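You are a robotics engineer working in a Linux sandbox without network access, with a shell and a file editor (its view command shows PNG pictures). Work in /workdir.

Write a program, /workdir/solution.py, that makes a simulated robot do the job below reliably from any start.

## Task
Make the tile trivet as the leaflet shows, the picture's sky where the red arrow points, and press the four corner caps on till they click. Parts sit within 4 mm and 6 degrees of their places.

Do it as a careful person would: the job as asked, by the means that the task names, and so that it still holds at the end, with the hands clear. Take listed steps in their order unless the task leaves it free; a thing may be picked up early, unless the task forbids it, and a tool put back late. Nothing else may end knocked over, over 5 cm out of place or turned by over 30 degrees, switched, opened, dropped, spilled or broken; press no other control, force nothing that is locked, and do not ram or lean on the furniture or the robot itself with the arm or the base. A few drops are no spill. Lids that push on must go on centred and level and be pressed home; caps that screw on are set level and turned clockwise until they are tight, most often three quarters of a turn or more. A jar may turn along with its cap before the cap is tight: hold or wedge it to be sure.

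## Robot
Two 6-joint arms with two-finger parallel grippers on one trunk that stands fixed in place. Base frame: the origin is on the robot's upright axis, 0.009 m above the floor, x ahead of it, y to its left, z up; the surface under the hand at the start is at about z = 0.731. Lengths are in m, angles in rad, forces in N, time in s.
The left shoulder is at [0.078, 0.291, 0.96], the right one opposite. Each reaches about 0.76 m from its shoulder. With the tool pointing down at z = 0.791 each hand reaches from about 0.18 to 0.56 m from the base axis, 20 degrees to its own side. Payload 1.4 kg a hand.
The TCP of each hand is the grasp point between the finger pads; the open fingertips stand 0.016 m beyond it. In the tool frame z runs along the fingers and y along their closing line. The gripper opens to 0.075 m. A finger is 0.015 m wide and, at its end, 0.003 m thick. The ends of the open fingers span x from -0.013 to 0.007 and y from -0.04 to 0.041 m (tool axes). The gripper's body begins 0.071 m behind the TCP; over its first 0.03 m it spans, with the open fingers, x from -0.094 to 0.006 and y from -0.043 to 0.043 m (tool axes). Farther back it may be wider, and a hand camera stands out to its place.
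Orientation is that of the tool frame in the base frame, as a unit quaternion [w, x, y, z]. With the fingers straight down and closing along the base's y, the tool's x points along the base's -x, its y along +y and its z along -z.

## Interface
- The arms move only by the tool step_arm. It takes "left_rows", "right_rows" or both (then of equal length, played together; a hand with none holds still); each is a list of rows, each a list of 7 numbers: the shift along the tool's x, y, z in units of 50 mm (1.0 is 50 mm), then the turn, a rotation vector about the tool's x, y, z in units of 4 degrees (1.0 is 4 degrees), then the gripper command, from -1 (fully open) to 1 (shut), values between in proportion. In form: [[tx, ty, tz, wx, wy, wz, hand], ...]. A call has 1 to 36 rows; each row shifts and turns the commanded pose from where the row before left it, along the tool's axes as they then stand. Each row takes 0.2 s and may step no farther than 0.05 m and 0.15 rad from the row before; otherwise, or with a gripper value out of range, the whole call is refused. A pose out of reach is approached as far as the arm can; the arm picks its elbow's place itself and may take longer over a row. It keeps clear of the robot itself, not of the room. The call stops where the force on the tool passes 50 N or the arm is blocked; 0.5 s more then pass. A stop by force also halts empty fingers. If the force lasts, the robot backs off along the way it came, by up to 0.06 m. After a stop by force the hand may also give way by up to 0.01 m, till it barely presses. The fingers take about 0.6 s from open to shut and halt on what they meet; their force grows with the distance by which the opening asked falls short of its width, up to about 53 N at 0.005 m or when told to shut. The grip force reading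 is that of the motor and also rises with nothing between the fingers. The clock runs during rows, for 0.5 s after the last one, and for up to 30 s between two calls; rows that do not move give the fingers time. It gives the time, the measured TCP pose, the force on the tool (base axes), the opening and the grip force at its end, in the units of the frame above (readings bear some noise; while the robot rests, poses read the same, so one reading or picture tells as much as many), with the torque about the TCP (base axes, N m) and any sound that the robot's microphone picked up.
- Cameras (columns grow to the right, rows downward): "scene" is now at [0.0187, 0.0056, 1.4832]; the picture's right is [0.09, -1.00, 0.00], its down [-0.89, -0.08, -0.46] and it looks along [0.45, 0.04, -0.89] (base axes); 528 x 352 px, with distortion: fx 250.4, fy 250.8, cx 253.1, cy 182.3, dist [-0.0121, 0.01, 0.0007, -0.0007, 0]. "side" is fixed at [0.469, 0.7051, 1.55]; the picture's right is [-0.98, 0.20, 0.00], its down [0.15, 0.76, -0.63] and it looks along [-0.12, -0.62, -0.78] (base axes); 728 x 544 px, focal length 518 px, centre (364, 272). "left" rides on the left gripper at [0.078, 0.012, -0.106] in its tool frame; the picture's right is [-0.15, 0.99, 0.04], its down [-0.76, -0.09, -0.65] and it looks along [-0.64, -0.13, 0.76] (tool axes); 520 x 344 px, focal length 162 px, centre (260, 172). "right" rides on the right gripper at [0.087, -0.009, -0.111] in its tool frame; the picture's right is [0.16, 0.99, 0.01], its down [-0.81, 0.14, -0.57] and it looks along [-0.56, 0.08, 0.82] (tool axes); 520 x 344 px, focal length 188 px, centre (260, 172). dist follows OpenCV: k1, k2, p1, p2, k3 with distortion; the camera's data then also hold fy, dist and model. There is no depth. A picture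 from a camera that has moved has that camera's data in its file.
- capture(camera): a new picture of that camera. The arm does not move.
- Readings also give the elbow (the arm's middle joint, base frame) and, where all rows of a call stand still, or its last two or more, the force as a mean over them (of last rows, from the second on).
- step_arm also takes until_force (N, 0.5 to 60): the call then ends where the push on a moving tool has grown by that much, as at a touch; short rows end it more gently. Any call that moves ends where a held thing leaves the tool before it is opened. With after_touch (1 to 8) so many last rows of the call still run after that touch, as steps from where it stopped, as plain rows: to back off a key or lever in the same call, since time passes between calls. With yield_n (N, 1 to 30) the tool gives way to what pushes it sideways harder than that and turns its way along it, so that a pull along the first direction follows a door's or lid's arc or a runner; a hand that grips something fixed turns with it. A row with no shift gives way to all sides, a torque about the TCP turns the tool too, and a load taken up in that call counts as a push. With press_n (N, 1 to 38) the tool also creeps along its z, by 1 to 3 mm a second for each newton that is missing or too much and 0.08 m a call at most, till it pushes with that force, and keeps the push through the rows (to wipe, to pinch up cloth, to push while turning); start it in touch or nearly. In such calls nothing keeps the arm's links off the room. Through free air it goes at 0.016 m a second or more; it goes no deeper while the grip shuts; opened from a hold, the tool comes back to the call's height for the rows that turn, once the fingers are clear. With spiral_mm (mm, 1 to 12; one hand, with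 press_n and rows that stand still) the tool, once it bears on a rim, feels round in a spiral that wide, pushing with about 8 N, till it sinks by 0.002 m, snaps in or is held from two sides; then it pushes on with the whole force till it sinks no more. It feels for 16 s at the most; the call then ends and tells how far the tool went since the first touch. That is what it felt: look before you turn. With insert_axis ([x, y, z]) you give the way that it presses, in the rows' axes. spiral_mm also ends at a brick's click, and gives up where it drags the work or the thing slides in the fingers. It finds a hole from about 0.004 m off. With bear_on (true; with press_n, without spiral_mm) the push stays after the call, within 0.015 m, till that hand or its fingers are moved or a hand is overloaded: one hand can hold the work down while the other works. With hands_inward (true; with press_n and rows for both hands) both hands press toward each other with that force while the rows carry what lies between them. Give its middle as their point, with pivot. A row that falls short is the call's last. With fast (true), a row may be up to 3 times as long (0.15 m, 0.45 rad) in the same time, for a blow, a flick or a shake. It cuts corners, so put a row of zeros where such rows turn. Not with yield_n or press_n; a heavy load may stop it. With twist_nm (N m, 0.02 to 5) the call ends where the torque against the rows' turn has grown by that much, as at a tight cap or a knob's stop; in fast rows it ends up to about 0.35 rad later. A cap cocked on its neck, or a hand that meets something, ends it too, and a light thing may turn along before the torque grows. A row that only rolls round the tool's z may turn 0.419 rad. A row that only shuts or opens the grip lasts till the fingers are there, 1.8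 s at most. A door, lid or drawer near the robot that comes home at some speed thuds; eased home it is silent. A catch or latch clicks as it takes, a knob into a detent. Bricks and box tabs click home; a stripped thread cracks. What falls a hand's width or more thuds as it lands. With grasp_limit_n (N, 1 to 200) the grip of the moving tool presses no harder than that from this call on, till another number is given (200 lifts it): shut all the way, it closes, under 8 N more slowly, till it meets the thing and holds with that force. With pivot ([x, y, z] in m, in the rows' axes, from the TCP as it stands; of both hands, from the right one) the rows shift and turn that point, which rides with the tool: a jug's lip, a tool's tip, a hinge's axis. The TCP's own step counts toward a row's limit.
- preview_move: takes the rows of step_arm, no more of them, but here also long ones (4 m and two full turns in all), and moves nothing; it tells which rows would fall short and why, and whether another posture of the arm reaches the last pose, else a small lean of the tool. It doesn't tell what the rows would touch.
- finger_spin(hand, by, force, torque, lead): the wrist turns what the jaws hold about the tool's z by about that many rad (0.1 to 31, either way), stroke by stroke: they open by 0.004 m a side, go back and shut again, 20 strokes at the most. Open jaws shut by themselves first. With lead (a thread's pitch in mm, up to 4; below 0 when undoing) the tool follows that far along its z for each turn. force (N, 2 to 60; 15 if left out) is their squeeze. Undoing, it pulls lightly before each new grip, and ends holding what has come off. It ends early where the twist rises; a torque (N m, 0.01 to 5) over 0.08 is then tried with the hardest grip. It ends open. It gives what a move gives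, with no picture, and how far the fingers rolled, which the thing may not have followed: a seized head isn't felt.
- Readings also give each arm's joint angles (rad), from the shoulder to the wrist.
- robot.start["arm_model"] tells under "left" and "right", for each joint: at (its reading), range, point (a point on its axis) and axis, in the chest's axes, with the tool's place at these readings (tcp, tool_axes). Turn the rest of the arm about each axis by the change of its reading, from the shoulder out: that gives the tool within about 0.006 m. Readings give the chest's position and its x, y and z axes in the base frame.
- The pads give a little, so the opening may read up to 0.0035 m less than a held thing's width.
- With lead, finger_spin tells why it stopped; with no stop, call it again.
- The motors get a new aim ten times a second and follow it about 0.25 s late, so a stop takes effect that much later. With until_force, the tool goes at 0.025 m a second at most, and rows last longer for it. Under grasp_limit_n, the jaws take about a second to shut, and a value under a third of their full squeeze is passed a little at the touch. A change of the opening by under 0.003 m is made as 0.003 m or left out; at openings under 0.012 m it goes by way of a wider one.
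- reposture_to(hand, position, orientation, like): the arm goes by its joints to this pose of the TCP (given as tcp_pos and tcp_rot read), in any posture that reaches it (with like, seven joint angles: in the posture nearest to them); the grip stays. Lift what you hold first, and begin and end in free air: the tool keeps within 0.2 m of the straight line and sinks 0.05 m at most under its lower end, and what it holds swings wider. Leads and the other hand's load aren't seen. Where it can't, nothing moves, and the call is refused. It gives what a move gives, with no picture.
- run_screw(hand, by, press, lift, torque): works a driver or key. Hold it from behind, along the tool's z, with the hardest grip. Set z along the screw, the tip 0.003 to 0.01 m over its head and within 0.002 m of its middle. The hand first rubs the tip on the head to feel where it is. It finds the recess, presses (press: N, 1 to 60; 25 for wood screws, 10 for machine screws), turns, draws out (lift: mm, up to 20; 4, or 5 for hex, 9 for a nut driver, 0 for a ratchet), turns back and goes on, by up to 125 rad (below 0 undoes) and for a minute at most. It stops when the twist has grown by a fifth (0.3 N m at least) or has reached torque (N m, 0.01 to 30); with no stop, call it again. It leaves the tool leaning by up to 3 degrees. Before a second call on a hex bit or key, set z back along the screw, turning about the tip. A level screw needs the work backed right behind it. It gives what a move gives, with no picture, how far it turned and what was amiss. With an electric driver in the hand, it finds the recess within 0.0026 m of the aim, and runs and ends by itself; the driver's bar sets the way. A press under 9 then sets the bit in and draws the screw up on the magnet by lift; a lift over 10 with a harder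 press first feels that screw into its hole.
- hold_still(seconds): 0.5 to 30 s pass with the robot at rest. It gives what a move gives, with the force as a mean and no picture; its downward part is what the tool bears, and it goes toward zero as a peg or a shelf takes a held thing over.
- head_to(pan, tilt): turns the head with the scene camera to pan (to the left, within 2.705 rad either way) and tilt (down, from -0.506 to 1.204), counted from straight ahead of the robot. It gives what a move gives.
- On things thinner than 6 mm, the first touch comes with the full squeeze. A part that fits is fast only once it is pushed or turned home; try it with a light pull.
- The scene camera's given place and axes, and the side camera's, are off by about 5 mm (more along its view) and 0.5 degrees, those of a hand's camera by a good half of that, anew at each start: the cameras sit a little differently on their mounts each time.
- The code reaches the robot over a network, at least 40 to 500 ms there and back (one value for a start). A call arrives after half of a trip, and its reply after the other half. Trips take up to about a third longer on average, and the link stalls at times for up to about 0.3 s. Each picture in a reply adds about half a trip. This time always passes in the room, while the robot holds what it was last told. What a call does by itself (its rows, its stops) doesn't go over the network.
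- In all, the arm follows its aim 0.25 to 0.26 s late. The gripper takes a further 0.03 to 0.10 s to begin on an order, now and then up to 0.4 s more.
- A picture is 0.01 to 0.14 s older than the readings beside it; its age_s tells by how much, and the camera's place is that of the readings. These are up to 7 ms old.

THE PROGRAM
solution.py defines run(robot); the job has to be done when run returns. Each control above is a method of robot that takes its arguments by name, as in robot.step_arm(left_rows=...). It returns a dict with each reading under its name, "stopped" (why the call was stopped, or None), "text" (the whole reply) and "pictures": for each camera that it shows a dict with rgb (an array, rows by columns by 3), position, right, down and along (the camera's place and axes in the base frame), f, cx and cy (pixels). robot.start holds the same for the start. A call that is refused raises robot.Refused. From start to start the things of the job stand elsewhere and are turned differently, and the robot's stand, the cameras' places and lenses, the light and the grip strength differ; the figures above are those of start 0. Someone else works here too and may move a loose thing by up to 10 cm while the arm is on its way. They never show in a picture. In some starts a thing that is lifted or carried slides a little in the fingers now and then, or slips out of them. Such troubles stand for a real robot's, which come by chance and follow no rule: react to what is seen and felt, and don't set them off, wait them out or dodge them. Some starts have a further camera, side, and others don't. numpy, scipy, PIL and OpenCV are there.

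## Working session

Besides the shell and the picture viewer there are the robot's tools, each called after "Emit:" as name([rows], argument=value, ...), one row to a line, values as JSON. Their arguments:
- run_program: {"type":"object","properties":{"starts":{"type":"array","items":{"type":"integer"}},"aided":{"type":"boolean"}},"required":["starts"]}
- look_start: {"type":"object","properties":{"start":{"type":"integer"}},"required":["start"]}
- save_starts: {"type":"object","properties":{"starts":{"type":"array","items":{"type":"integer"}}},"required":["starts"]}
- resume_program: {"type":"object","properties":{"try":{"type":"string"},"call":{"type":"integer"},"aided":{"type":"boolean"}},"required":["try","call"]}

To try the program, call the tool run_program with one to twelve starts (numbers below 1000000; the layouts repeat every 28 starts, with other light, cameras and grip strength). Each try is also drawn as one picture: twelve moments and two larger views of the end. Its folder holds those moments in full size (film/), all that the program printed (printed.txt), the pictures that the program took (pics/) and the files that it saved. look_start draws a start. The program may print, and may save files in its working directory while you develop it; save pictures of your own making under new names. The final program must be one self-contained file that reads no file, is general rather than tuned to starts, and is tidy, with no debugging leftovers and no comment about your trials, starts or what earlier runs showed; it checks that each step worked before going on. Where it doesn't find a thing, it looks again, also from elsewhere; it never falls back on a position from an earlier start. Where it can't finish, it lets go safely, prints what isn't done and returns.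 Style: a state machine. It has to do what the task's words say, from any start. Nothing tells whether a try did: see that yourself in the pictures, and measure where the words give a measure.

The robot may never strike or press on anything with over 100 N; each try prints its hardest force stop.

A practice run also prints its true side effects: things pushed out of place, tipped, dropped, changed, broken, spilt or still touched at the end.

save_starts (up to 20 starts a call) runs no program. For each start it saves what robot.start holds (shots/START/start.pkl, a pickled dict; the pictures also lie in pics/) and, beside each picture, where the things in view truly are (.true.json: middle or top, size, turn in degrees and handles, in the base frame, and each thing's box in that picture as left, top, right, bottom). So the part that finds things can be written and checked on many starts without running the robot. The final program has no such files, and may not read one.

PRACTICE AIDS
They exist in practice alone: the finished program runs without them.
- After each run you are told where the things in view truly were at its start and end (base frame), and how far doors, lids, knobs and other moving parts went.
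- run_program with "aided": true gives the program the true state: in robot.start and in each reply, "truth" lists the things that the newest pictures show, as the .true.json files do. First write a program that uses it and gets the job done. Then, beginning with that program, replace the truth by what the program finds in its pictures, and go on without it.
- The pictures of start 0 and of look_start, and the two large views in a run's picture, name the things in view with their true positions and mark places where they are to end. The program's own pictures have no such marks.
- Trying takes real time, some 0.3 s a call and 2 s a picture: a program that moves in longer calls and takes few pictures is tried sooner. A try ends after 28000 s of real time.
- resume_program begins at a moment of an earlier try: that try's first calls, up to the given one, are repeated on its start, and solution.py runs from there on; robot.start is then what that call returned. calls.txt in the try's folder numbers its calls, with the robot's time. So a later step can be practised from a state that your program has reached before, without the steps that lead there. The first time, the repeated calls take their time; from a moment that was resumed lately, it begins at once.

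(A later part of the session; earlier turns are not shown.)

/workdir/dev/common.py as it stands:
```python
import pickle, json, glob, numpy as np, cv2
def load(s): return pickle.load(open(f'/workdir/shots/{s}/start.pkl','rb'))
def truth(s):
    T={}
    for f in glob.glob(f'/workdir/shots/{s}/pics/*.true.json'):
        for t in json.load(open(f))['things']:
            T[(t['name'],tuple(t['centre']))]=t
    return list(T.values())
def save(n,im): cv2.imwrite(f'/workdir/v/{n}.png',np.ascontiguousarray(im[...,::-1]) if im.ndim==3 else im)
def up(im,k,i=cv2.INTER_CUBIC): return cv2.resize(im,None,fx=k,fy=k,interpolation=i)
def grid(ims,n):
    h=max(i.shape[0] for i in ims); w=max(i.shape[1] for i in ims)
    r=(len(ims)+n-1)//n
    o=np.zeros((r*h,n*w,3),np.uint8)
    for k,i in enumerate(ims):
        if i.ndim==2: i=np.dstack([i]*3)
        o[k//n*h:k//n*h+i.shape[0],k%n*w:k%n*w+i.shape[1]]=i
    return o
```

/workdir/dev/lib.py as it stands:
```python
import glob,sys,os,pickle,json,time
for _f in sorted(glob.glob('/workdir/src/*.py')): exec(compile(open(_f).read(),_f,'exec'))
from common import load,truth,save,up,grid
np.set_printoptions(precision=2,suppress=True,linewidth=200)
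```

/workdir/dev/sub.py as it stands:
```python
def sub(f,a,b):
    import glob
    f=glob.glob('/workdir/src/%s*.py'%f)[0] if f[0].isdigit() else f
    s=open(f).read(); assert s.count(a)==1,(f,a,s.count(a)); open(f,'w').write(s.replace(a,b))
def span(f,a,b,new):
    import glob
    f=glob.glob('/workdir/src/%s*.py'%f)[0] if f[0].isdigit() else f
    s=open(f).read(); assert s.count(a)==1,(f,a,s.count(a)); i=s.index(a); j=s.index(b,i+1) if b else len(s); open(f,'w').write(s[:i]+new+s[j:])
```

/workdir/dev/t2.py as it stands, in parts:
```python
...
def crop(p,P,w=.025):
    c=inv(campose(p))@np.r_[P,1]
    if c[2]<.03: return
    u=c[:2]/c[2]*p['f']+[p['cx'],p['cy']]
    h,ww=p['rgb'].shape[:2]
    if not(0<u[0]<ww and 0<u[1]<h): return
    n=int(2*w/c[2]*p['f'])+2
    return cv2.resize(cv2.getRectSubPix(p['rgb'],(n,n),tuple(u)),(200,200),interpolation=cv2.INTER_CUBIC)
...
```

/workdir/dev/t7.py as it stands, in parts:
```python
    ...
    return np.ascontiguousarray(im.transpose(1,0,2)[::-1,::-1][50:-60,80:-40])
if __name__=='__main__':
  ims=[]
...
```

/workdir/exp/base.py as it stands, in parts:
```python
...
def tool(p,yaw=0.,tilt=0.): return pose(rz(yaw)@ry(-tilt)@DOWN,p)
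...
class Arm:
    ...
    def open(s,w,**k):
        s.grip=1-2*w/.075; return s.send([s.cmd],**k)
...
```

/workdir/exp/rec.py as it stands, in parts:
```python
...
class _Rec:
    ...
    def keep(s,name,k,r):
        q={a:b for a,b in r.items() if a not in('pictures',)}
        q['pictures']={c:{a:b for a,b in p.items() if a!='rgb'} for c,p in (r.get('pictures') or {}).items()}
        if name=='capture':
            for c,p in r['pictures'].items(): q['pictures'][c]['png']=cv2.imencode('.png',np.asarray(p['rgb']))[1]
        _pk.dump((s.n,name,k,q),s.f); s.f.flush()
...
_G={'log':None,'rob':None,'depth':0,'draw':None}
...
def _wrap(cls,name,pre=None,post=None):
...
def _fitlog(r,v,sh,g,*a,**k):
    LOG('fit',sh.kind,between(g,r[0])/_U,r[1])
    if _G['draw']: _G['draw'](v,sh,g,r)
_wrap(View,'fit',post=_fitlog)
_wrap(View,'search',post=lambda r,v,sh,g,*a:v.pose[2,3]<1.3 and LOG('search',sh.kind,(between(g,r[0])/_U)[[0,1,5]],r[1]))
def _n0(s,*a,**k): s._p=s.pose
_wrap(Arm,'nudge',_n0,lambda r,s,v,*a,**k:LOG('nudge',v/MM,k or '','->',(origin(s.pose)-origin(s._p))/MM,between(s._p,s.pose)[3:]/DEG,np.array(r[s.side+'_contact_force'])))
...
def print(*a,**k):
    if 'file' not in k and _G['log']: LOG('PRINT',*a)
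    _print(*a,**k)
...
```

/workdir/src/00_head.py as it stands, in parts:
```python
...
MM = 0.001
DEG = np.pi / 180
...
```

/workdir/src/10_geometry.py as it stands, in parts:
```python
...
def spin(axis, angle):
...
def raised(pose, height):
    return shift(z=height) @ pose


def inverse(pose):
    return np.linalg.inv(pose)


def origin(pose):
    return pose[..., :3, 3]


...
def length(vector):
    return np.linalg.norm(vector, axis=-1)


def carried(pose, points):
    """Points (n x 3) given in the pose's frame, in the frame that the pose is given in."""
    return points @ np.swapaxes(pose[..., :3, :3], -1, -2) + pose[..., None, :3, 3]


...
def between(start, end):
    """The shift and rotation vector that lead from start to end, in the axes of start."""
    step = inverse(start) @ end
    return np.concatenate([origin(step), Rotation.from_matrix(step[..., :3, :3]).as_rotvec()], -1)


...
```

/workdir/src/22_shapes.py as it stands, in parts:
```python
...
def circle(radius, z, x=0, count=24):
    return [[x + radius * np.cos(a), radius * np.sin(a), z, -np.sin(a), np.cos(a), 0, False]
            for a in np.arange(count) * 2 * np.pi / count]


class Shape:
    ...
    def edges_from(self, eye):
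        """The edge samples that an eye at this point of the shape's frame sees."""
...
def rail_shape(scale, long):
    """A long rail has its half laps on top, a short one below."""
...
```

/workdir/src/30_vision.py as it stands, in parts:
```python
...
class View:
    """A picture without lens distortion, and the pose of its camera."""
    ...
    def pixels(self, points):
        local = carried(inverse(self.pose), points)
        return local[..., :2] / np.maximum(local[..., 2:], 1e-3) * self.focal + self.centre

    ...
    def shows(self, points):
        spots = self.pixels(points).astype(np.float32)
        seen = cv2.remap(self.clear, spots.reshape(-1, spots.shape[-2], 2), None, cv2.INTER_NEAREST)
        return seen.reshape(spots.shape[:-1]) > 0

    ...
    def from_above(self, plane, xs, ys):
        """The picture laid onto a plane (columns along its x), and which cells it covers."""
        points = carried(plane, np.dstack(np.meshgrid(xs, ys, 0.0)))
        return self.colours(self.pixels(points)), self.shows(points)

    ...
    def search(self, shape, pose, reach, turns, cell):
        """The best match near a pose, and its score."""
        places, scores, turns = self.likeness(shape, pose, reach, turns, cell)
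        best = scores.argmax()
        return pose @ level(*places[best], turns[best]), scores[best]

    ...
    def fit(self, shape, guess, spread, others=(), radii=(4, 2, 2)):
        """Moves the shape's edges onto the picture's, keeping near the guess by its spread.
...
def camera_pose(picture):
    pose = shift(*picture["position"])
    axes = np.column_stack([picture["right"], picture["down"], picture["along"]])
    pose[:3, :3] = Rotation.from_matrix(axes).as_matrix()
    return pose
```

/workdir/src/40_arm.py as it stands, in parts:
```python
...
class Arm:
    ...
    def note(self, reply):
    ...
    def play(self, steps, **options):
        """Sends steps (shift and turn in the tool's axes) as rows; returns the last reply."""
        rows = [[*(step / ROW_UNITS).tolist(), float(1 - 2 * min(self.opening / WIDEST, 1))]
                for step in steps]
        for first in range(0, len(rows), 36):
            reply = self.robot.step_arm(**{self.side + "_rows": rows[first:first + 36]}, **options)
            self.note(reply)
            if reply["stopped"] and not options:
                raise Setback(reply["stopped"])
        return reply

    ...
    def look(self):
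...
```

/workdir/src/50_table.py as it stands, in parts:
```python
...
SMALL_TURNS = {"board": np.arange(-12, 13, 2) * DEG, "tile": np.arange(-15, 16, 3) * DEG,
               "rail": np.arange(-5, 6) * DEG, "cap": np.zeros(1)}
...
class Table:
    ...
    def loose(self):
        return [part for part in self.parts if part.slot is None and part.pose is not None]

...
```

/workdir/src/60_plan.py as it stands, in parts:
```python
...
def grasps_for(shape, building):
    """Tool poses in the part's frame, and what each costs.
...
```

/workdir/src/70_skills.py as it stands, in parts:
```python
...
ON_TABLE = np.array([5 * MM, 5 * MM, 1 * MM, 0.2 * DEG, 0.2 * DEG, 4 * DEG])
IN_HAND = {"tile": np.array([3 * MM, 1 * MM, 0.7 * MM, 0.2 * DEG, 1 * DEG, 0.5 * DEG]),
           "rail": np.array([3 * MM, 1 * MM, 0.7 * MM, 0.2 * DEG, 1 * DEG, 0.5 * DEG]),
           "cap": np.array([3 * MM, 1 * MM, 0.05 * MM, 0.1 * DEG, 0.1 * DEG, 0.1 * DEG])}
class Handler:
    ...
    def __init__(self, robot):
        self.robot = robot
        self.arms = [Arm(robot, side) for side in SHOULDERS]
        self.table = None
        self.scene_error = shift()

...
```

```bash
cd /workdir; awk '$1>=66 && $1<=160' runs/014_start15/log.txt | cut -c1-150 | sed 's/  */ /g' | head -150
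```

```text
66 search rail [1.2 0. 0. ] 0.72
66 fit rail [-1.6 1. 0.1 0. 0.2 0. ] 0.89
67 go [ -1.1 0.2 -20.5] left [-0.6 1.1 -0.7] [0.1 0.2 0. ]
68 go [-0.6 1.1 -0.7] left [ 0.5 -1. 0.7] [-0. -0.2 -0. ]
69 go [ 0.5 -1. 0.7] left [ 0.8 -0.8 0.7] [-0.1 -0.1 -0. ]
70 go [ 0.8 -0.8 0.7] left [ 0.2 0.1 -0.4] [-0. -0. -0.1]
71 grip 0.0 20.3 [ 0.7 -1. 0.5]
72 go [ 0. 0. 20.] left [ 0.7 -0.3 2.2] [-0.1 0.1 -0.1]
73 fit rail [-0.6 -0.2 -0. -0. 0. -0.3] 0.73
73 STATE build short rail t=121 real=91
73 travel left [413.9 20.1 812.7] [-0.7 1. 1. 1.1 -0. 0.4]
74 fit_rail
74 align
75 fit rail [-0.4 -0.2 -0.3 -0. 0.2 0.1] 0.76
75 fit board [-0. 0. 0.3 -0. 0.1 0. ] 1.0
76 go [-2.3 -0.3 -9.5] left [ 0.9 -1.9 0.8] [ 0.1 -0.4 0.3]
77 fit rail [ 0. 0.9 -0.1 -0. -0.4 -0. ] 0.75
77 fit board [ 0.7 -1. 0.2 -0.1 0.1 -0.2] 0.99
78 go [ 0.2 -1.5 0.7] left [-0.6 -0. 0.6] [ 0.3 -0.3 -0.1]
79 fit rail [ 0.1 -0.7 -0.1 -0. -0.4 0. ] 0.76
79 fit board [-1.2 0.9 0.7 -0.1 0.2 0.1] 1.0
80 go [0.1 0.2 1.1] left [ 0.4 -0. -0.3] [-0.2 0.2 0. ]
81 fit rail [-0.2 0.1 -0.1 -0. -0.1 -0.1] 0.79
81 fit board [ 0.6 0.8 0.9 0.1 0.1 -0. ] 0.99
82 nudge [ -0. -0. -12.] -> [-0.3 -1.1 -8.1] [ 0.1 -0.2 0.1] [-0.2 0.9 0.3]
82 offset [ 0.9 1. 19.7 0.9 0.6 19.1]
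83 nudge [-2. 2. 0.] -> [ 0.2 0.8 -1.4] [-0.3 -0.4 -0.1] [ 4.3 -3.1 0.6]
84 nudge [ 2. -2. 0.] -> [-0.1 0.3 -1.4] [-0.2 0.2 -0. ] [-1.6 1.3 -0.7]
84 offset [ 1. -0.6 17.3 1. -0.5 16.1]
84 offset [ 1. -0.6 17.3 1. -0.5 16.1]
84 offset [ 1. -0.6 17.3 1. -0.5 16.1]
84 offset [ 1. -0.6 17.3 1. -0.5 16.1]
84 offset [ 1. -0.6 17.3 1. -0.5 16.1]
84 touch_down
85 nudge [ -0. -0. -18.7] -> [ 0.8 -0.2 -18.3] [-0. -0.1 -0.1] [0. 0.7 1.1]
86 nudge [-0. -0. -2.] -> [-0.3 -0.2 -0.8] [0.1 0.1 0.1] [-0.7 -0.6 0.2]
87 nudge [-0. -0. -2.] -> [-0.1 0.1 -0.1] [ 0. -0. 0.] [-1.1 0.5 0.4]
87 let_go
88 grip 26.1 26.1 [-0.6 0.3 -1.7]
89 go [ 0. 0. 30.] left [0.2 0.4 3.2] [-0.1 0.1 -0. ]
90 fit board [-0.2 -0.8 0.6 -0. 0.1 0. ] 0.92
90 fit rail [ 0.2 -0.2 -0.7 0. 0. -0.1] 0.94
90 PRINT short rail [ 0.2 -0.2 -0.7 0. 0. -0.1] 0.94
90 STATE survey short rail t=138 real=109
90 travel left [200. 560. 976.] [ 1. 0.3 1.5 1.3 0. -0. ]
92 fit board [ 0.3 0.1 -0. 0. 0. -0. ] 0.9
92 STATE plan short rail t=142 real=112
92 STATE fetch short rail t=142 real=112
92 STATE carry 4.55 right short rail [207.2 -48.1] -> [240. -40.] tilt -15.0
92 pick
92 travel right [212.5 -23.4 807.3] [ 1.1 0.8 1.6 1.1 -0.1 0.3]
94 search rail [-6.2 -1.3 -2. ] 0.74
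94 fit rail [ 1.1 -0.4 1.9 -0. -0. 0.6] 0.73
95 go [ -1.6 -4.1 -22.8] left [-0.4 -1.1 -1.8] [ 0.1 -0. 0.1]
96 search rail [-3.8 1.2 -1. ] 0.73
96 fit rail [ 2.2 -1.2 1.7 0. -0. 0.9] 0.7
97 go [-0.8 -2.6 -0.1] left [-0.3 -0. 0.9] [ 0.2 -0.2 0.1]
98 search rail [-2.5 1.3 -1. ] 0.75
98 fit rail [ 1.8 -1. 2. 0. 0. 1. ] 0.67
99 go [ -0.7 -0.7 -17. ] left [-0.1 0.9 -0.5] [-0. -0. -0.3]
100 grip 0.0 20.3 [-0.4 -0.5 -1.1]
101 go [ 0. 0. 20.] left [-0.2 -0.1 2.2] [-0.1 0.3 0. ]
102 fit rail [ 0.1 -0.5 -1.6 0. -1.1 0.1] 0.59
102 STATE move_over short rail t=155 real=122
102 put_down
102 travel right [239.6 -15.9 807.7] [ 1.1 0.8 1.5 1.1 -0.2 0.5]
104 fit rail [-0.2 0. -0.7 0. -0.3 0. ] 0.67
105 go [ 1.7 -2.4 -41.4] left [-0.2 0.2 -1.7] [ 0.1 -0. 0.3]
105 touch_down
106 nudge [-0. -0. -5.] -> [ 0.1 0. -0.2] [ 0. -0. 0.] [-0.1 0.1 0.8]
107 nudge [-0. -0. -2.] -> [-0. 0. -0.1] [-0. 0. 0.] [-1.9 -0.6 1.9]
107 let_go
108 grip 26.1 26.1 [ 0.7 0.9 -0.9]
109 go [ 0. 0. 30.] left [0.4 2.9 7.1] [-0.1 -0.6 -0. ]
110 go [0.4 2.9 7.1] left [0.2 0.5 0.2] [ 0.1 -0.1 0. ]
110 STATE survey short rail t=163 real=130
110 travel right [ 200. -560. 976.] [-1.1 0.2 1.6 1.4 -0. 0. ]
112 fit board [ 0. 0. -0. 0. 0. 0.] 0.9
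112 STATE plan short rail t=169 real=134
112 STATE fetch short rail t=169 real=134
112 STATE carry 0.1 right short rail [237.3 -34.2] -> [ 386.1 -205.3] tilt 0.0
112 pick
112 travel right [237.8 -56.4 806. ] [ 1. 0.5 2. 0.7 -0. 0.6]
114 search rail [-6.3 -2.5 -1. ] 0.84
114 fit rail [-1.3 0.7 -0.3 -0. -0. 0.3] 0.7
115 go [ 1. -5.7 -26.6] left [-1.1 -1.8 -0.7] [-0.1 0.2 0.1]
116 search rail [ 5. -1.3 -0. ] 0.78
116 fit rail [ 2.1 0.7 -0.6 -0. -0.1 -0. ] 0.87
117 go [-0.7 5.3 -1.3] left [0.4 2.2 1.6] [ 0. -0.1 -0.1]
118 search rail [-1.3 0. 0. ] 0.78
118 fit rail [ 1.4 0.5 -0.7 -0. -0.1 0.1] 0.83
119 go [-0.1 2.3 0.8] left [ 0.7 0.1 -0.1] [-0. 0. 0.2]
120 search rail [-1.2 -1.3 -0. ] 0.81
120 fit rail [ 1.5 1.1 0.2 -0. -0.1 0. ] 0.86
121 go [ 0.8 0.3 -19.7] left [-0.5 -2. -1.5] [-0.2 0.3 0.2]
122 go [-0.5 -2. -1.5] left [ 0.4 -0.7 0.4] [0.1 0. 0.2]
123 grip 0.0 20.3 [ 0.7 -0.5 -0.1]
124 go [ 0. 0. 20.] left [0.7 1.1 1.7] [ 0. -0.2 -0.5]
125 fit rail [-0.3 0.1 0. -0. 1. -0.1] 0.8
125 STATE build short rail t=184 real=147
125 travel right [ 364.6 -200.6 810.9] [ 0.2 0.5 1.9 0.8 -0. -0.4]
126 fit_rail
126 align
127 fit rail [-0.6 -0.3 -0.3 -0. -0. -0.1] 0.91
127 fit board [-0.4 -0.2 0. -0.1 -0.2 -0.1] 0.92
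128 go [ 0.1 0. -8. ] left [-0.1 0.8 -0.9] [-0.3 -0.2 0.1]
129 fit rail [ 0.4 0.1 -0.2 -0. 0.1 -0.1] 0.93
129 fit board [-0.6 -0.1 -0. -0.1 -0.3 0.1] 0.91
130 go [-0.5 1.2 -0.8] left [-0.7 0.6 1.4] [ 0.1 0.1 -0.2]
131 fit rail [-0.2 -0.4 -0.2 0. 0.1 0. ] 0.91
131 fit board [-0.1 -0.2 0.1 -0.1 -0.2 0. ] 0.91
132 go [-0.6 0.9 1.6] left [-0.8 -2.4 -1.7] [0. 0.7 0.1]
133 fit rail [-0.2 0.2 -0.1 -0. 0.1 0.1] 0.91
133 fit board [ 0.5 0.3 0.2 -0. -0.3 -0. ] 0.91
134 go [-0.6 -3.1 -1.5] left [ 1.5 -0.2 0.1] [ 0.2 -0.3 0. ]
135 fit rail [ 0.3 -0.7 -0.1 0. 0.3 -0. ] 0.97
135 fit board [ 0. -0.6 0. -0.2 -0.2 -0. ] 0.89
136 nudge [ -0. -0. -12.] -> [ 1.3 -1. -11.2] [-0.1 -0.1 0.1] [ 0.2 0.4 -0.6]
136 offset [ 0.7 -1.2 16.6 0.7 -1.5 15.3]
136 offset [ 0.7 -1.2 16.6 0.7 -1.5 15.3]
136 offset [ 0.7 -1.2 16.6 0.7 -1.5 15.3]
136 offset [ 0.7 -1.2 16.6 0.7 -1.5 15.3]
136 offset [ 0.7 -1.2 16.6 0.7 -1.5 15.3]
136 offset [ 0.7 -1.2 16.6 0.7 -1.5 15.3]
136 touch_down
137 nudge [ -0. -0. -17.9] -> [ -0.1 -0.3 -17.6] [-0. -0. 0.] [-0.4 0. 1.2]
138 nudge [-0. -0. -2.] -> [0.1 0.1 0.1] [-0. 0. 0.] [0.5 0.3 0.9]
138 let_go
139 grip 26.3 26.1 [-1. -0.1 -1.5]
140 go [ 0. 0. 30.] left [-0.8 -0.1 1.8] [-0. -0. -0.]
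141 fit board [ 0.3 0.4 0.2 -0.1 -0.3 -0. ] 0.9
141 fit rail [-0.3 -0.8 -0.7 0. 0. 0. ] 0.88
141 PRINT short rail [-0.3 -0.8 -0.7 0. 0. 0. ] 0.88
141 STATE survey long rail t=199 real=165
141 travel right [ 200. -560. 976.] [-1.1 0.2 1.6 1.4 -0. 0. ]
143 fit board [ 0.2 0.4 -0. -0. 0. 0. ] 0.82
143 STATE plan long rail t=203 real=168
143 STATE fetch long rail t=203 real=168
143 STATE carry 0.3 right long rail [ 442. -606.] -> [ 496.3 -113.9] tilt 0.0
143 pick
143 travel right [ 472. -569. 806.] [-0.7 1. 1. 1.1 -0. -1.5]
145 search rail [20. -7.5 -0. ] 0.81
145 fit rail [-0.4 0.8 0.1 0. 0.1 0. ] 0.67
146 go [ 19.8 12.3 -25.8] left [ 0.6 0. -0.2] [-0.1 -0.1 -0.2]
147 search rail [ 7.5 -1.2 0. ] 0.59
147 fit rail [-0. 1. -0.6 0. 0. -0. ] 0.69
147 PRINT Setback: the long rail is not where it was seen
147 STATE recover long rail t=208 real=172
147 let_go
148 grip 36.1 36.2 [ 0.4 -0.3 -0.2]
```

```bash
cd /workdir && grep -n -A75 -m1 'STATE build' runs/014_start21/log.txt | cut -d- -f2- | cut -c1-150 | sed 's/  */ /g'
```

```text
99:69 STATE build short rail t=132 real=99
69 travel left [442.5 183.7 814.5] [-0.2 0.8 1.4 1. -0. 0.2]
70 fit_rail
70 align
71 fit rail [-0.9 -0.6 0.2 0. 0.1 -0.3] 0.6
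71 fit board [ 0.3 -0.2 0.8 -0.1 0.2 -0.1] 1.0
72 go [ 0.8 -0.5 -7.9] left [-1.2 -0.4 -1.5] [-0. 0. -0.1]
73 fit rail [-0.3 0.1 -0. -0. -0.1 0.1] 0.6
73 fit board [-0.8 0.4 -0. -0.2 0.3 0.1] 1.0
74 go [-0.7 0.2 -2. ] left [-0.2 0.7 0.1] [ 0.1 0.3 -0.2]
75 fit rail [-0.4 0.5 0. -0. 0. 0.1] 0.66
75 fit board [ 0.5 -0.3 0.1 -0.1 0.3 -0. ] 1.0
76 nudge [ -0. -0. -12.] -> [ 2.1 -0.4 -7.2] [ 0.1 -0.7 0. ] [-0.8 -0.4 3.2]
76 offset [ 2.6 0.1 18.5 2.5 -0.4 21.7]
77 nudge [-2. 2. 0.] -> [-0. 0.5 0.3] [-0. 0. -0.] [ 2.4 -0.7 1.2]
78 nudge [ 2. -2. 0.] -> [-0.3 -0.5 -0.4] [ 0. 0.2 -0. ] [-1.3 0.8 2.2]
78 offset [ 2.1 0.1 18.7 2.1 -0.3 21.1]
79 nudge [2. 2. 0.] -> [0.9 1.5 0.7] [-0.1 0. 0.2] [ 2.6 -2. 1.4]
80 nudge [-2. -2. 0.] -> [-0.5 -1.1 -0. ] [ 0. -0. -0.2] [0.7 0.3 0. ]
80 offset [ 2.5 0.6 19.4 2.5 0.2 21.8]
81 nudge [ 2. -2. 0.] -> [-0.2 -1. -0.1] [-0.1 0.1 -0.1] [-2.5 -0.2 1.8]
82 nudge [-2. 2. 0.] -> [ 0.2 0.1 -0.2] [ 0.1 -0.2 0. ] [-1.4 -1. 2.2]
82 offset [ 2.6 -0.5 18.9 2.6 -0.5 21.8]
83 nudge [-2. -2. 0.] -> [-0.7 0. -0.4] [ 0. -0.1 -0.1] [1. 0.9 1.8]
84 nudge [2. 2. 0.] -> [0. 0.9 0.2] [-0.1 0.3 0.1] [-3.3 0.4 0.8]
84 offset [ 1.8 0.4 19. 1.8 0.4 21.1]
85 nudge [ 0. 0. 14.] -> [-2.3 1.1 6.8] [-0.1 0.7 0. ] [-0.2 0.1 0. ]
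85 align
86 fit rail [ 0. 0.2 0.1 0. 0.2 -0.1] 0.6
86 fit board [-0.3 -0. 0.4 -0.1 0.2 -0. ] 1.0
87 go [ 0.6 -1.4 0.6] left [-1.2 -0.6 -0.8] [-0.1 0.1 0.2]
88 fit rail [-0.2 -0.9 0.2 0. -0.1 -0.1] 0.59
88 fit board [ 0.8 -0.2 0.8 -0.2 0.2 -0.1] 1.0
89 go [-1. -0.5 -0.7] left [ 1.3 -0.6 0.6] [-0.1 -0.1 -0. ]
90 fit rail [-0.1 -0.5 0.1 0. 0.1 0. ] 0.59
90 fit board [ 0.4 -0.4 0.4 -0.2 0.2 -0.1] 0.99
91 go [ 1.2 -0.4 0.1] left [-0.5 0.1 -1.4] [-0.1 0.1 0.3]
92 fit rail [ 0.3 0.7 -0.1 0. -0. -0.1] 0.59
92 fit board [-0.7 0.9 0.4 -0.1 0.2 0.1] 0.99
93 nudge [ -0. -0. -12.] -> [ 2. -0.9 -8.3] [-0.2 -0.3 0.2] [-0.8 0. 0.4]
93 offset [ 2.3 -0.7 19.7 2.3 -1.2 21.2]
94 nudge [-2. 2. 0.] -> [-1. 0.5 0. ] [ 0.1 -0.2 0. ] [ 0.7 -0.4 0.2]
95 nudge [ 2. -2. 0.] -> [ 0.1 0.3 -0.7] [-0.1 0.1 0.1] [-1.3 0.6 3. ]
95 offset [ 1.5 0.3 18.8 1.5 -0.7 20.7]
96 nudge [2. 2. 0.] -> [0.9 0.5 0.8] [-0.1 0.2 0.4] [-1.7 0.1 1.6]
97 nudge [-2. -2. 0.] -> [-0.2 -1. -0. ] [ 0. -0.1 -0.2] [ 0.3 -0.3 1.7]
97 offset [ 2.1 -0. 19.8 2.1 -1.4 21.3]
98 nudge [ 2. -2. 0.] -> [-0.2 -0.5 0.2] [ 0. 0.2 -0.2] [-1.7 0.8 0.4]
99 nudge [-2. 2. 0.] -> [-0. -0.1 -0.4] [ 0.1 -0.2 0. ] [-1.1 -0.6 0.1]
99 offset [ 1.9 -1. 19.6 1.9 -1.6 21.1]
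100 nudge [-2. -2. 0.] -> [-0.8 -1.5 0. ] [ 0. -0.2 -0. ] [ 1.6 -0.7 -0.4]
101 nudge [2. 2. 0.] -> [ 0. 0.2 -0.3] [-0. 0.1 0. ] [-0.6 0.3 0.2]
101 offset [ 1.2 -2.4 19.1 1.2 -3. 21. ]
102 nudge [ 0. 0. 14.] -> [-1.5 2.5 7.7] [-0.2 0.8 0. ] [-0.6 -0.6 -0.9]
102 align
103 fit rail [-0.3 -0.9 -0.1 0. -0.2 0.1] 0.59
103 fit board [ 0.9 -0.7 0.3 -0.1 0.2 -0.1] 1.0
104 nudge [ -0. -0. -12.] -> [ 1.2 -0.5 -7.2] [ 0.2 -0.6 0.1] [-0.9 0. 0.9]
104 offset [ 0.9 -0.6 19.6 0.8 -0.8 21.5]
105 nudge [-2. 2. 0.] -> [ 0.4 0.8 -0.1] [ 0. -0.2 0. ] [ 0.8 -0.9 0.7]
106 nudge [ 2. -2. 0.] -> [-0.3 -0. -0.2] [ 0. 0.1 -0. ] [-1.3 0.8 0.7]
106 offset [ 0.9 0.2 19.1 0.9 -0.1 21.4]
107 nudge [2. 2. 0.] -> [1.4 0.7 0.2] [-0. 0. 0.2] [-0.5 0.5 0.3]
108 nudge [-2. -2. 0.] -> [ 0.7 -1.3 0.1] [ 0. -0.2 -0.4] [2.3 0.1 0.5]
108 offset [ 3.1 -0.6 19.1 3.1 -0.4 22.2]
109 nudge [ 2. -2. 0.] -> [-0.1 -1.5 -0.3] [-0. 0.2 -0.1] [-2.1 0.1 -0.2]
110 nudge [-2. 2. 0.] -> [-0.1 0.5 0.6] [-0. -0.2 0.4] [ 2.3 -0.4 1.4]
110 offset [ 2.9 -1.2 19.5 2.9 -1.9 22.5]
111 nudge [-2. -2. 0.] -> [-2.6 -1.3 -0.6] [ 0. 0.2 -0. ] [0.8 0.1 0.7]
112 nudge [2. 2. 0.] -> [0.3 0.9 0. ] [-0. -0.1 0.1] [ 0.4 -0.9 1.7]
112 offset [ 0.6 -1.5 19. 0.6 -2.6 21.7]
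113 nudge [ 0. 0. 14.] -> [-0.8 0.8 10.3] [-0.2 0.8 -0.1] [-0.5 0.4 -1.2]
113 align
114 fit rail [ 0.4 1.4 -0.1 -0. 0. -0. ] 0.65
114 fit board [-1.1 0.3 0.7 -0.2 0.2 0.1] 0.99
115 go [ 0.1 0.8 -2.6] left [-0.8 -0.5 -1.2] [-0.2 0.6 0. ]
```

```bash
cd /workdir/dev && python - <<'E'
from sub import *
sub('/workdir/exp/rec.py',"    if _G['draw']: _G['draw'](v,sh,g,r)\n","""    e=sh.edges_from(origin(inverse(r[0])@v.pose)); P=carried(r[0],e[:,:3])
    with open('fits.pkl','ab') as f: _pk.dump((_G['rob'].n,sh.kind,v.pixels(P).astype(np.float32),v.shows(P),v.pose,g,r[0],sh.unit,sh.size),f)
""")
sub('/workdir/exp/rec.py',"def _n0(s","""def _looklog(v,a):
    with open('looks.pkl','ab') as f: _pk.dump((_G['rob'].n,a.side,v.pose,a.pose,a.width),f)
_wrap(Arm,'look',post=_looklog)
def _n0(s""")
E
cat > replay.py <<'E'
"""replay.py RUN [x0,y0,x1,y1,zoom,cols] calls...: recorded pictures with fit overlays ('-' before a call: no overlay)"""
import sys,pickle,os,glob,numpy as np,cv2
from common import save,up,grid
def stream(run,name):
    g=glob.glob(f'/workdir/runs/{run}/{name}') or glob.glob(f'/workdir/runs/{run}*/{name}'); out=[]
    if not g: return out
    f=open(g[0],'rb')
    while True:
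        try: out.append(pickle.load(f))
        except Exception: return out
def records(run): return stream(run,'rec.pkl')
def pic(r):
    for c,p in r['pictures'].items():
        if 'png' in p: p=dict(p); p['rgb']=cv2.imdecode(p['png'],1); return c,p
def dots(im,spots,crop,z,col=(0,255,0)):
    for u,v in (spots-crop[:2]+.5)*z-.5:
        if 0<=u<im.shape[1] and 0<=v<im.shape[0]: cv2.circle(im,(int(u*16),int(v*16)),16 if z>2.5 else 8,col,-1,cv2.LINE_AA,4)
def show(run,calls,crop=(0,0,528,352),z=1.4,n=2):
    R={r[0]:r for r in records(run)}; x0,y0,x1,y1=crop; F=stream(run,'fits.pkl'); ims=[]
    for c in calls:
        im=up(pic(R[abs(c)][3])[1]['rgb'][y0:y1,x0:x1],z)
        for f in F:
            if f[0]==c: dots(im,f[2][f[3]],np.array(crop),z,(0,200,255) if f[1]=='board' else (0,255,0))
        cv2.putText(im,str(abs(c)),(4,16),0,.6,(255,255,0),2); ims.append(im)
    save('a',grid(ims,n))
if __name__=='__main__':
    a=sys.argv[2:]; k={}
    if ',' in a[0]: v=eval(a.pop(0)); k=dict(crop=v[:4],z=v[4],n=v[5])
    show(sys.argv[1],[int(c) for c in a],**k)
E
python replay.py 014_start21 150,40,370,260,3.2,2 75 92
```

```text
(no output)
```

View /workdir/v/a.png

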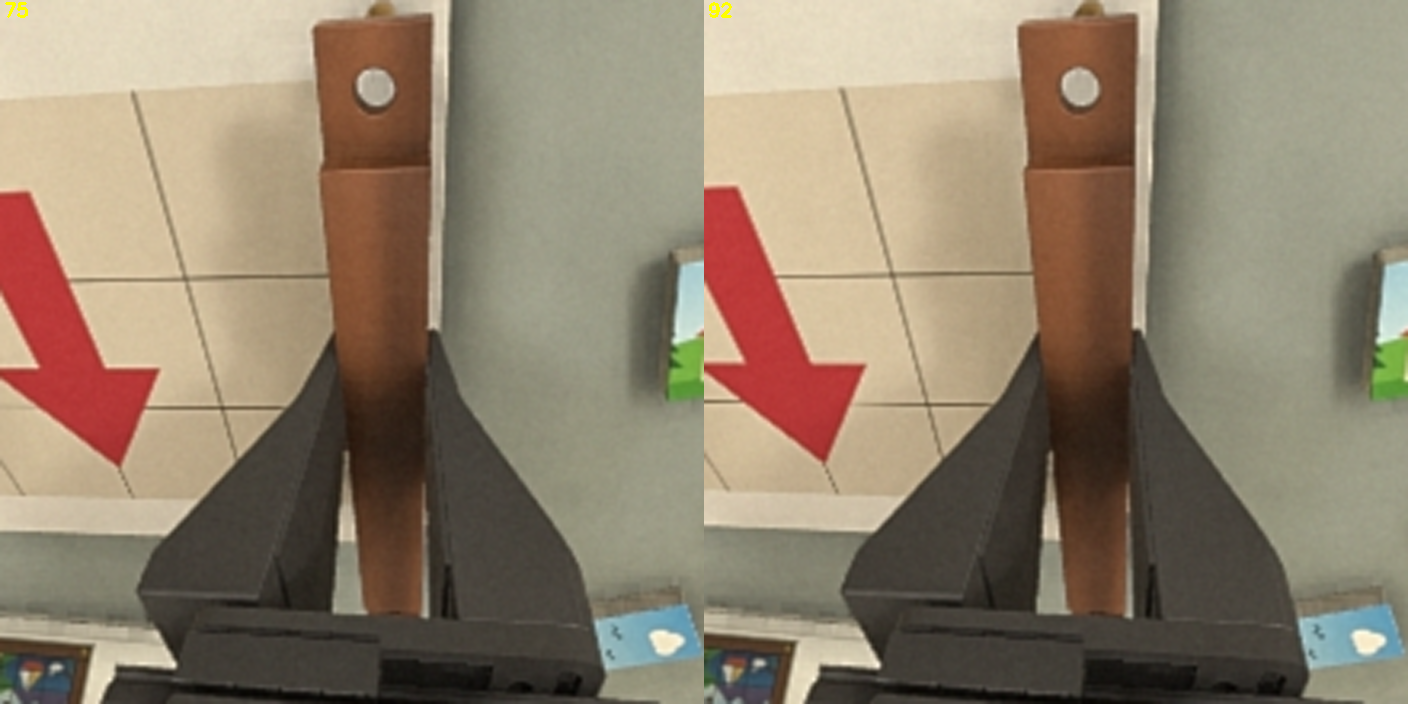

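```bash
cd /workdir/dev && cat > rv.py <<'E'
from lib import *
from replay import records,pic,stream,dots
class _L(pickle.Unpickler):
    def persistent_load(s,i): return None if i=='robot' else globals()[i]
def ck(run,n=None):
    fs=sorted(glob.glob(f'/workdir/runs/{run}/ck/*.pkl'),key=lambda f:int(os.path.basename(f)[:-4]))
    if n: fs=[f for f in fs if int(os.path.basename(f)[:-4])<=n][-1:] or fs
    return _L(open(fs[0],'rb')).load()
class Cam:
    def capture(s,camera): return {'pictures':{camera:s.p}}
def views(run):
    """call -> View (with .tool, .side)"""
    J=ck(run); arms={a.side:a for a in J['arms']}; out={}; cam=Cam()
    for n,name,k,r in records(run):
        if name=='step_arm':
            for s,a in arms.items():
                if s+'_rows' in k: a.note(r)
        if name=='capture':
            c,cam.p=pic(r)
            if c in arms: a=arms[c]; a.robot=cam; v=a.look(); v.tool=a.pose; v.width=a.width
            else: v=View(cam.p,J['scene_error']@camera_pose(cam.p))
            v.side=c; v.truth=r.get('truth'); out[n]=v
    return out
def rect(v,plane,x0,x1,y0,y1,unit,k=8,tick=5):
    im=v.from_above(plane,np.arange(x0,x1,1/k)*unit,-np.arange(-y1,-y0,1/k)*unit)[0].clip(0,255).astype(np.uint8)
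    for x in range(-(-x0//tick)*tick,x1,tick):
        for y in range(-(-y0//tick)*tick,y1,tick): cv2.circle(im,((x-x0)*k,(y1-y)*k),2 if x%10==0 and y%10==0 else 1,(0,255,0),-1)
        if x%10==0: cv2.putText(im,str(x),((x-x0)*k-12,12),0,.4,(255,255,0))
    return im
def over(v,items,crop=(0,0,520,344),z=2):
    im=up(v.rgb.astype(np.uint8)[crop[1]:crop[3],crop[0]:crop[2]],z)
    for i,(sh,p) in enumerate(items):
        P=carried(p,sh.edges_from(origin(inverse(p)@v.pose))[:,:3]); dots(im,v.pixels(P)[v.shows(P)],np.array(crop),z,[(0,255,0),(0,200,255),(255,0,255)][i%3])
    return im
E
cat > m1.py <<'E'
from rv import *
run='014_start15'; V=views(run); T=ck(run)['table']; u=T.unit; ims=[]
print(u,T.height,[(n,v.side) for n,v in V.items() if n>60][:40])
sr=rail_shape(u/MM,False); lr=rail_shape(u/MM,True)
for n,sh in (64,sr),(66,sr),(118,sr),(147,lr):
    v=V[n]; T=ck(run,n)['table']; p=min((p for p in T.loose() if abs(p.shape.size[0]-sh.size[0])<1e-3),key=lambda p:length(origin(p.pose)-origin(v.tool)))
    g,_=v.search(sh,p.pose,.03,SMALL_TURNS['rail'],1.25*MM); g,s=v.fit(sh,g,ON_TABLE*[1,1,.01,1,1,1],radii=(3,2,2))
    if origin(inverse(g)@v.pose)[0]<0: g=g@spin(Z,np.pi)
    print(n,s,origin(inverse(g)@v.pose)/u); L=int(sh.size[0]/u)
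    for z in 14,7: ims.append(rect(v,raised(g,z*u),L-35,L+8,-15,15,u))
save('a',grid(ims,4))
E
python m1.py
```

```text
0.0010564624264766992 0.7434843040420878 [(62, 'left'), (64, 'left'), (66, 'left'), (73, 'left'), (75, 'left'), (77, 'left'), (79, 'left'), (81, 'left'), (90, 'left'), (92, 'scene'), (94, 'right'), (96, 'right'), (98, 'right'), (102, 'right'), (104, 'right'), (112, 'scene'), (114, 'right'), (116, 'right'), (118, 'right'), (120, 'right'), (125, 'right'), (127, 'right'), (129, 'right'), (131, 'right'), (133, 'right'), (135, 'right'), (141, 'right'), (143, 'scene'), (145, 'right'), (147, 'right'), (151, 'scene'), (153, 'right'), (155, 'right'), (159, 'scene'), (161, 'right'), (163, 'right'), (167, 'scene'), (169, 'right'), (171, 'right'), (175, 'scene')]
64 0.8783783783783784 [ 99.18  -4.9  139.84]
66 0.7581699346405228 [ 94.24  -6.73 140.69]
118 0.8674698795180723 [103.02   6.9  139.1 ]
147 0.6842105263157895 [118.12   7.61 141.97]
```

View /workdir/v/a.png

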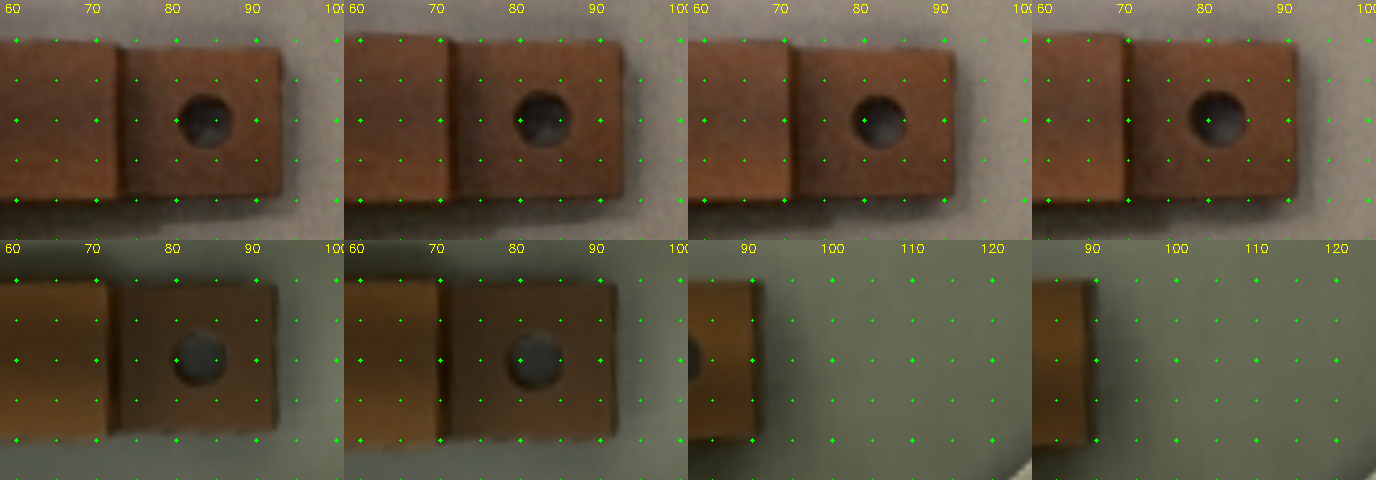

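```bash
cd /workdir/dev && cat > m2.py <<'E'
from rv import *
ims=[]
for run,n in ('014_start21',75),('014_start15',81),('014_start15',135):
    V=views(run); T=ck(run)['table']; u=T.unit; sh=rail_shape(u/MM,False); v=V[n]
    G,c=grasps_for(sh,True); g=v.tool@inverse(G[c.argmin()])
    p=g
    for i in range(3): p,s=v.fit(sh,p,IN_HAND['rail'],radii=(3,2))
    print(u,between(g,p)/np.repeat([MM,DEG],3),s,v.width)
    ims.append(over(v,[(sh,p)],(225,10,305,250),4.2))
    p,s=v.fit(sh,p,np.repeat([.005,.1],3),radii=(3,2,2,2)); print(between(g,p)/np.repeat([MM,DEG],3),s)
    ims.append(over(v,[(sh,p)],(225,10,305,250),4.2))
save('a',grid(ims[:4],4))
E
python m2.py
```

```text
0.0010551419386114179 [-1.09  0.18  0.06 -0.   -0.46  0.1 ] 0.6705882352941176 0.0201
[-1.22  0.62  2.3   0.36 -2.08  0.4 ] 0.6352941176470588
0.0010564624264766992 [ 0.08  0.24 -0.77  0.04 -0.07 -0.26] 0.775 0.0203
[-0.39 -0.09 -3.73  0.13  2.46 -0.55] 0.8518518518518519
0.0010564624264766992 [-0.81 -1.01 -0.18  0.    1.48 -0.3 ] 0.9662921348314607 0.0203
[-1.22 -0.49 -2.55  0.73  3.27 -0.03] 0.9777777777777777
```

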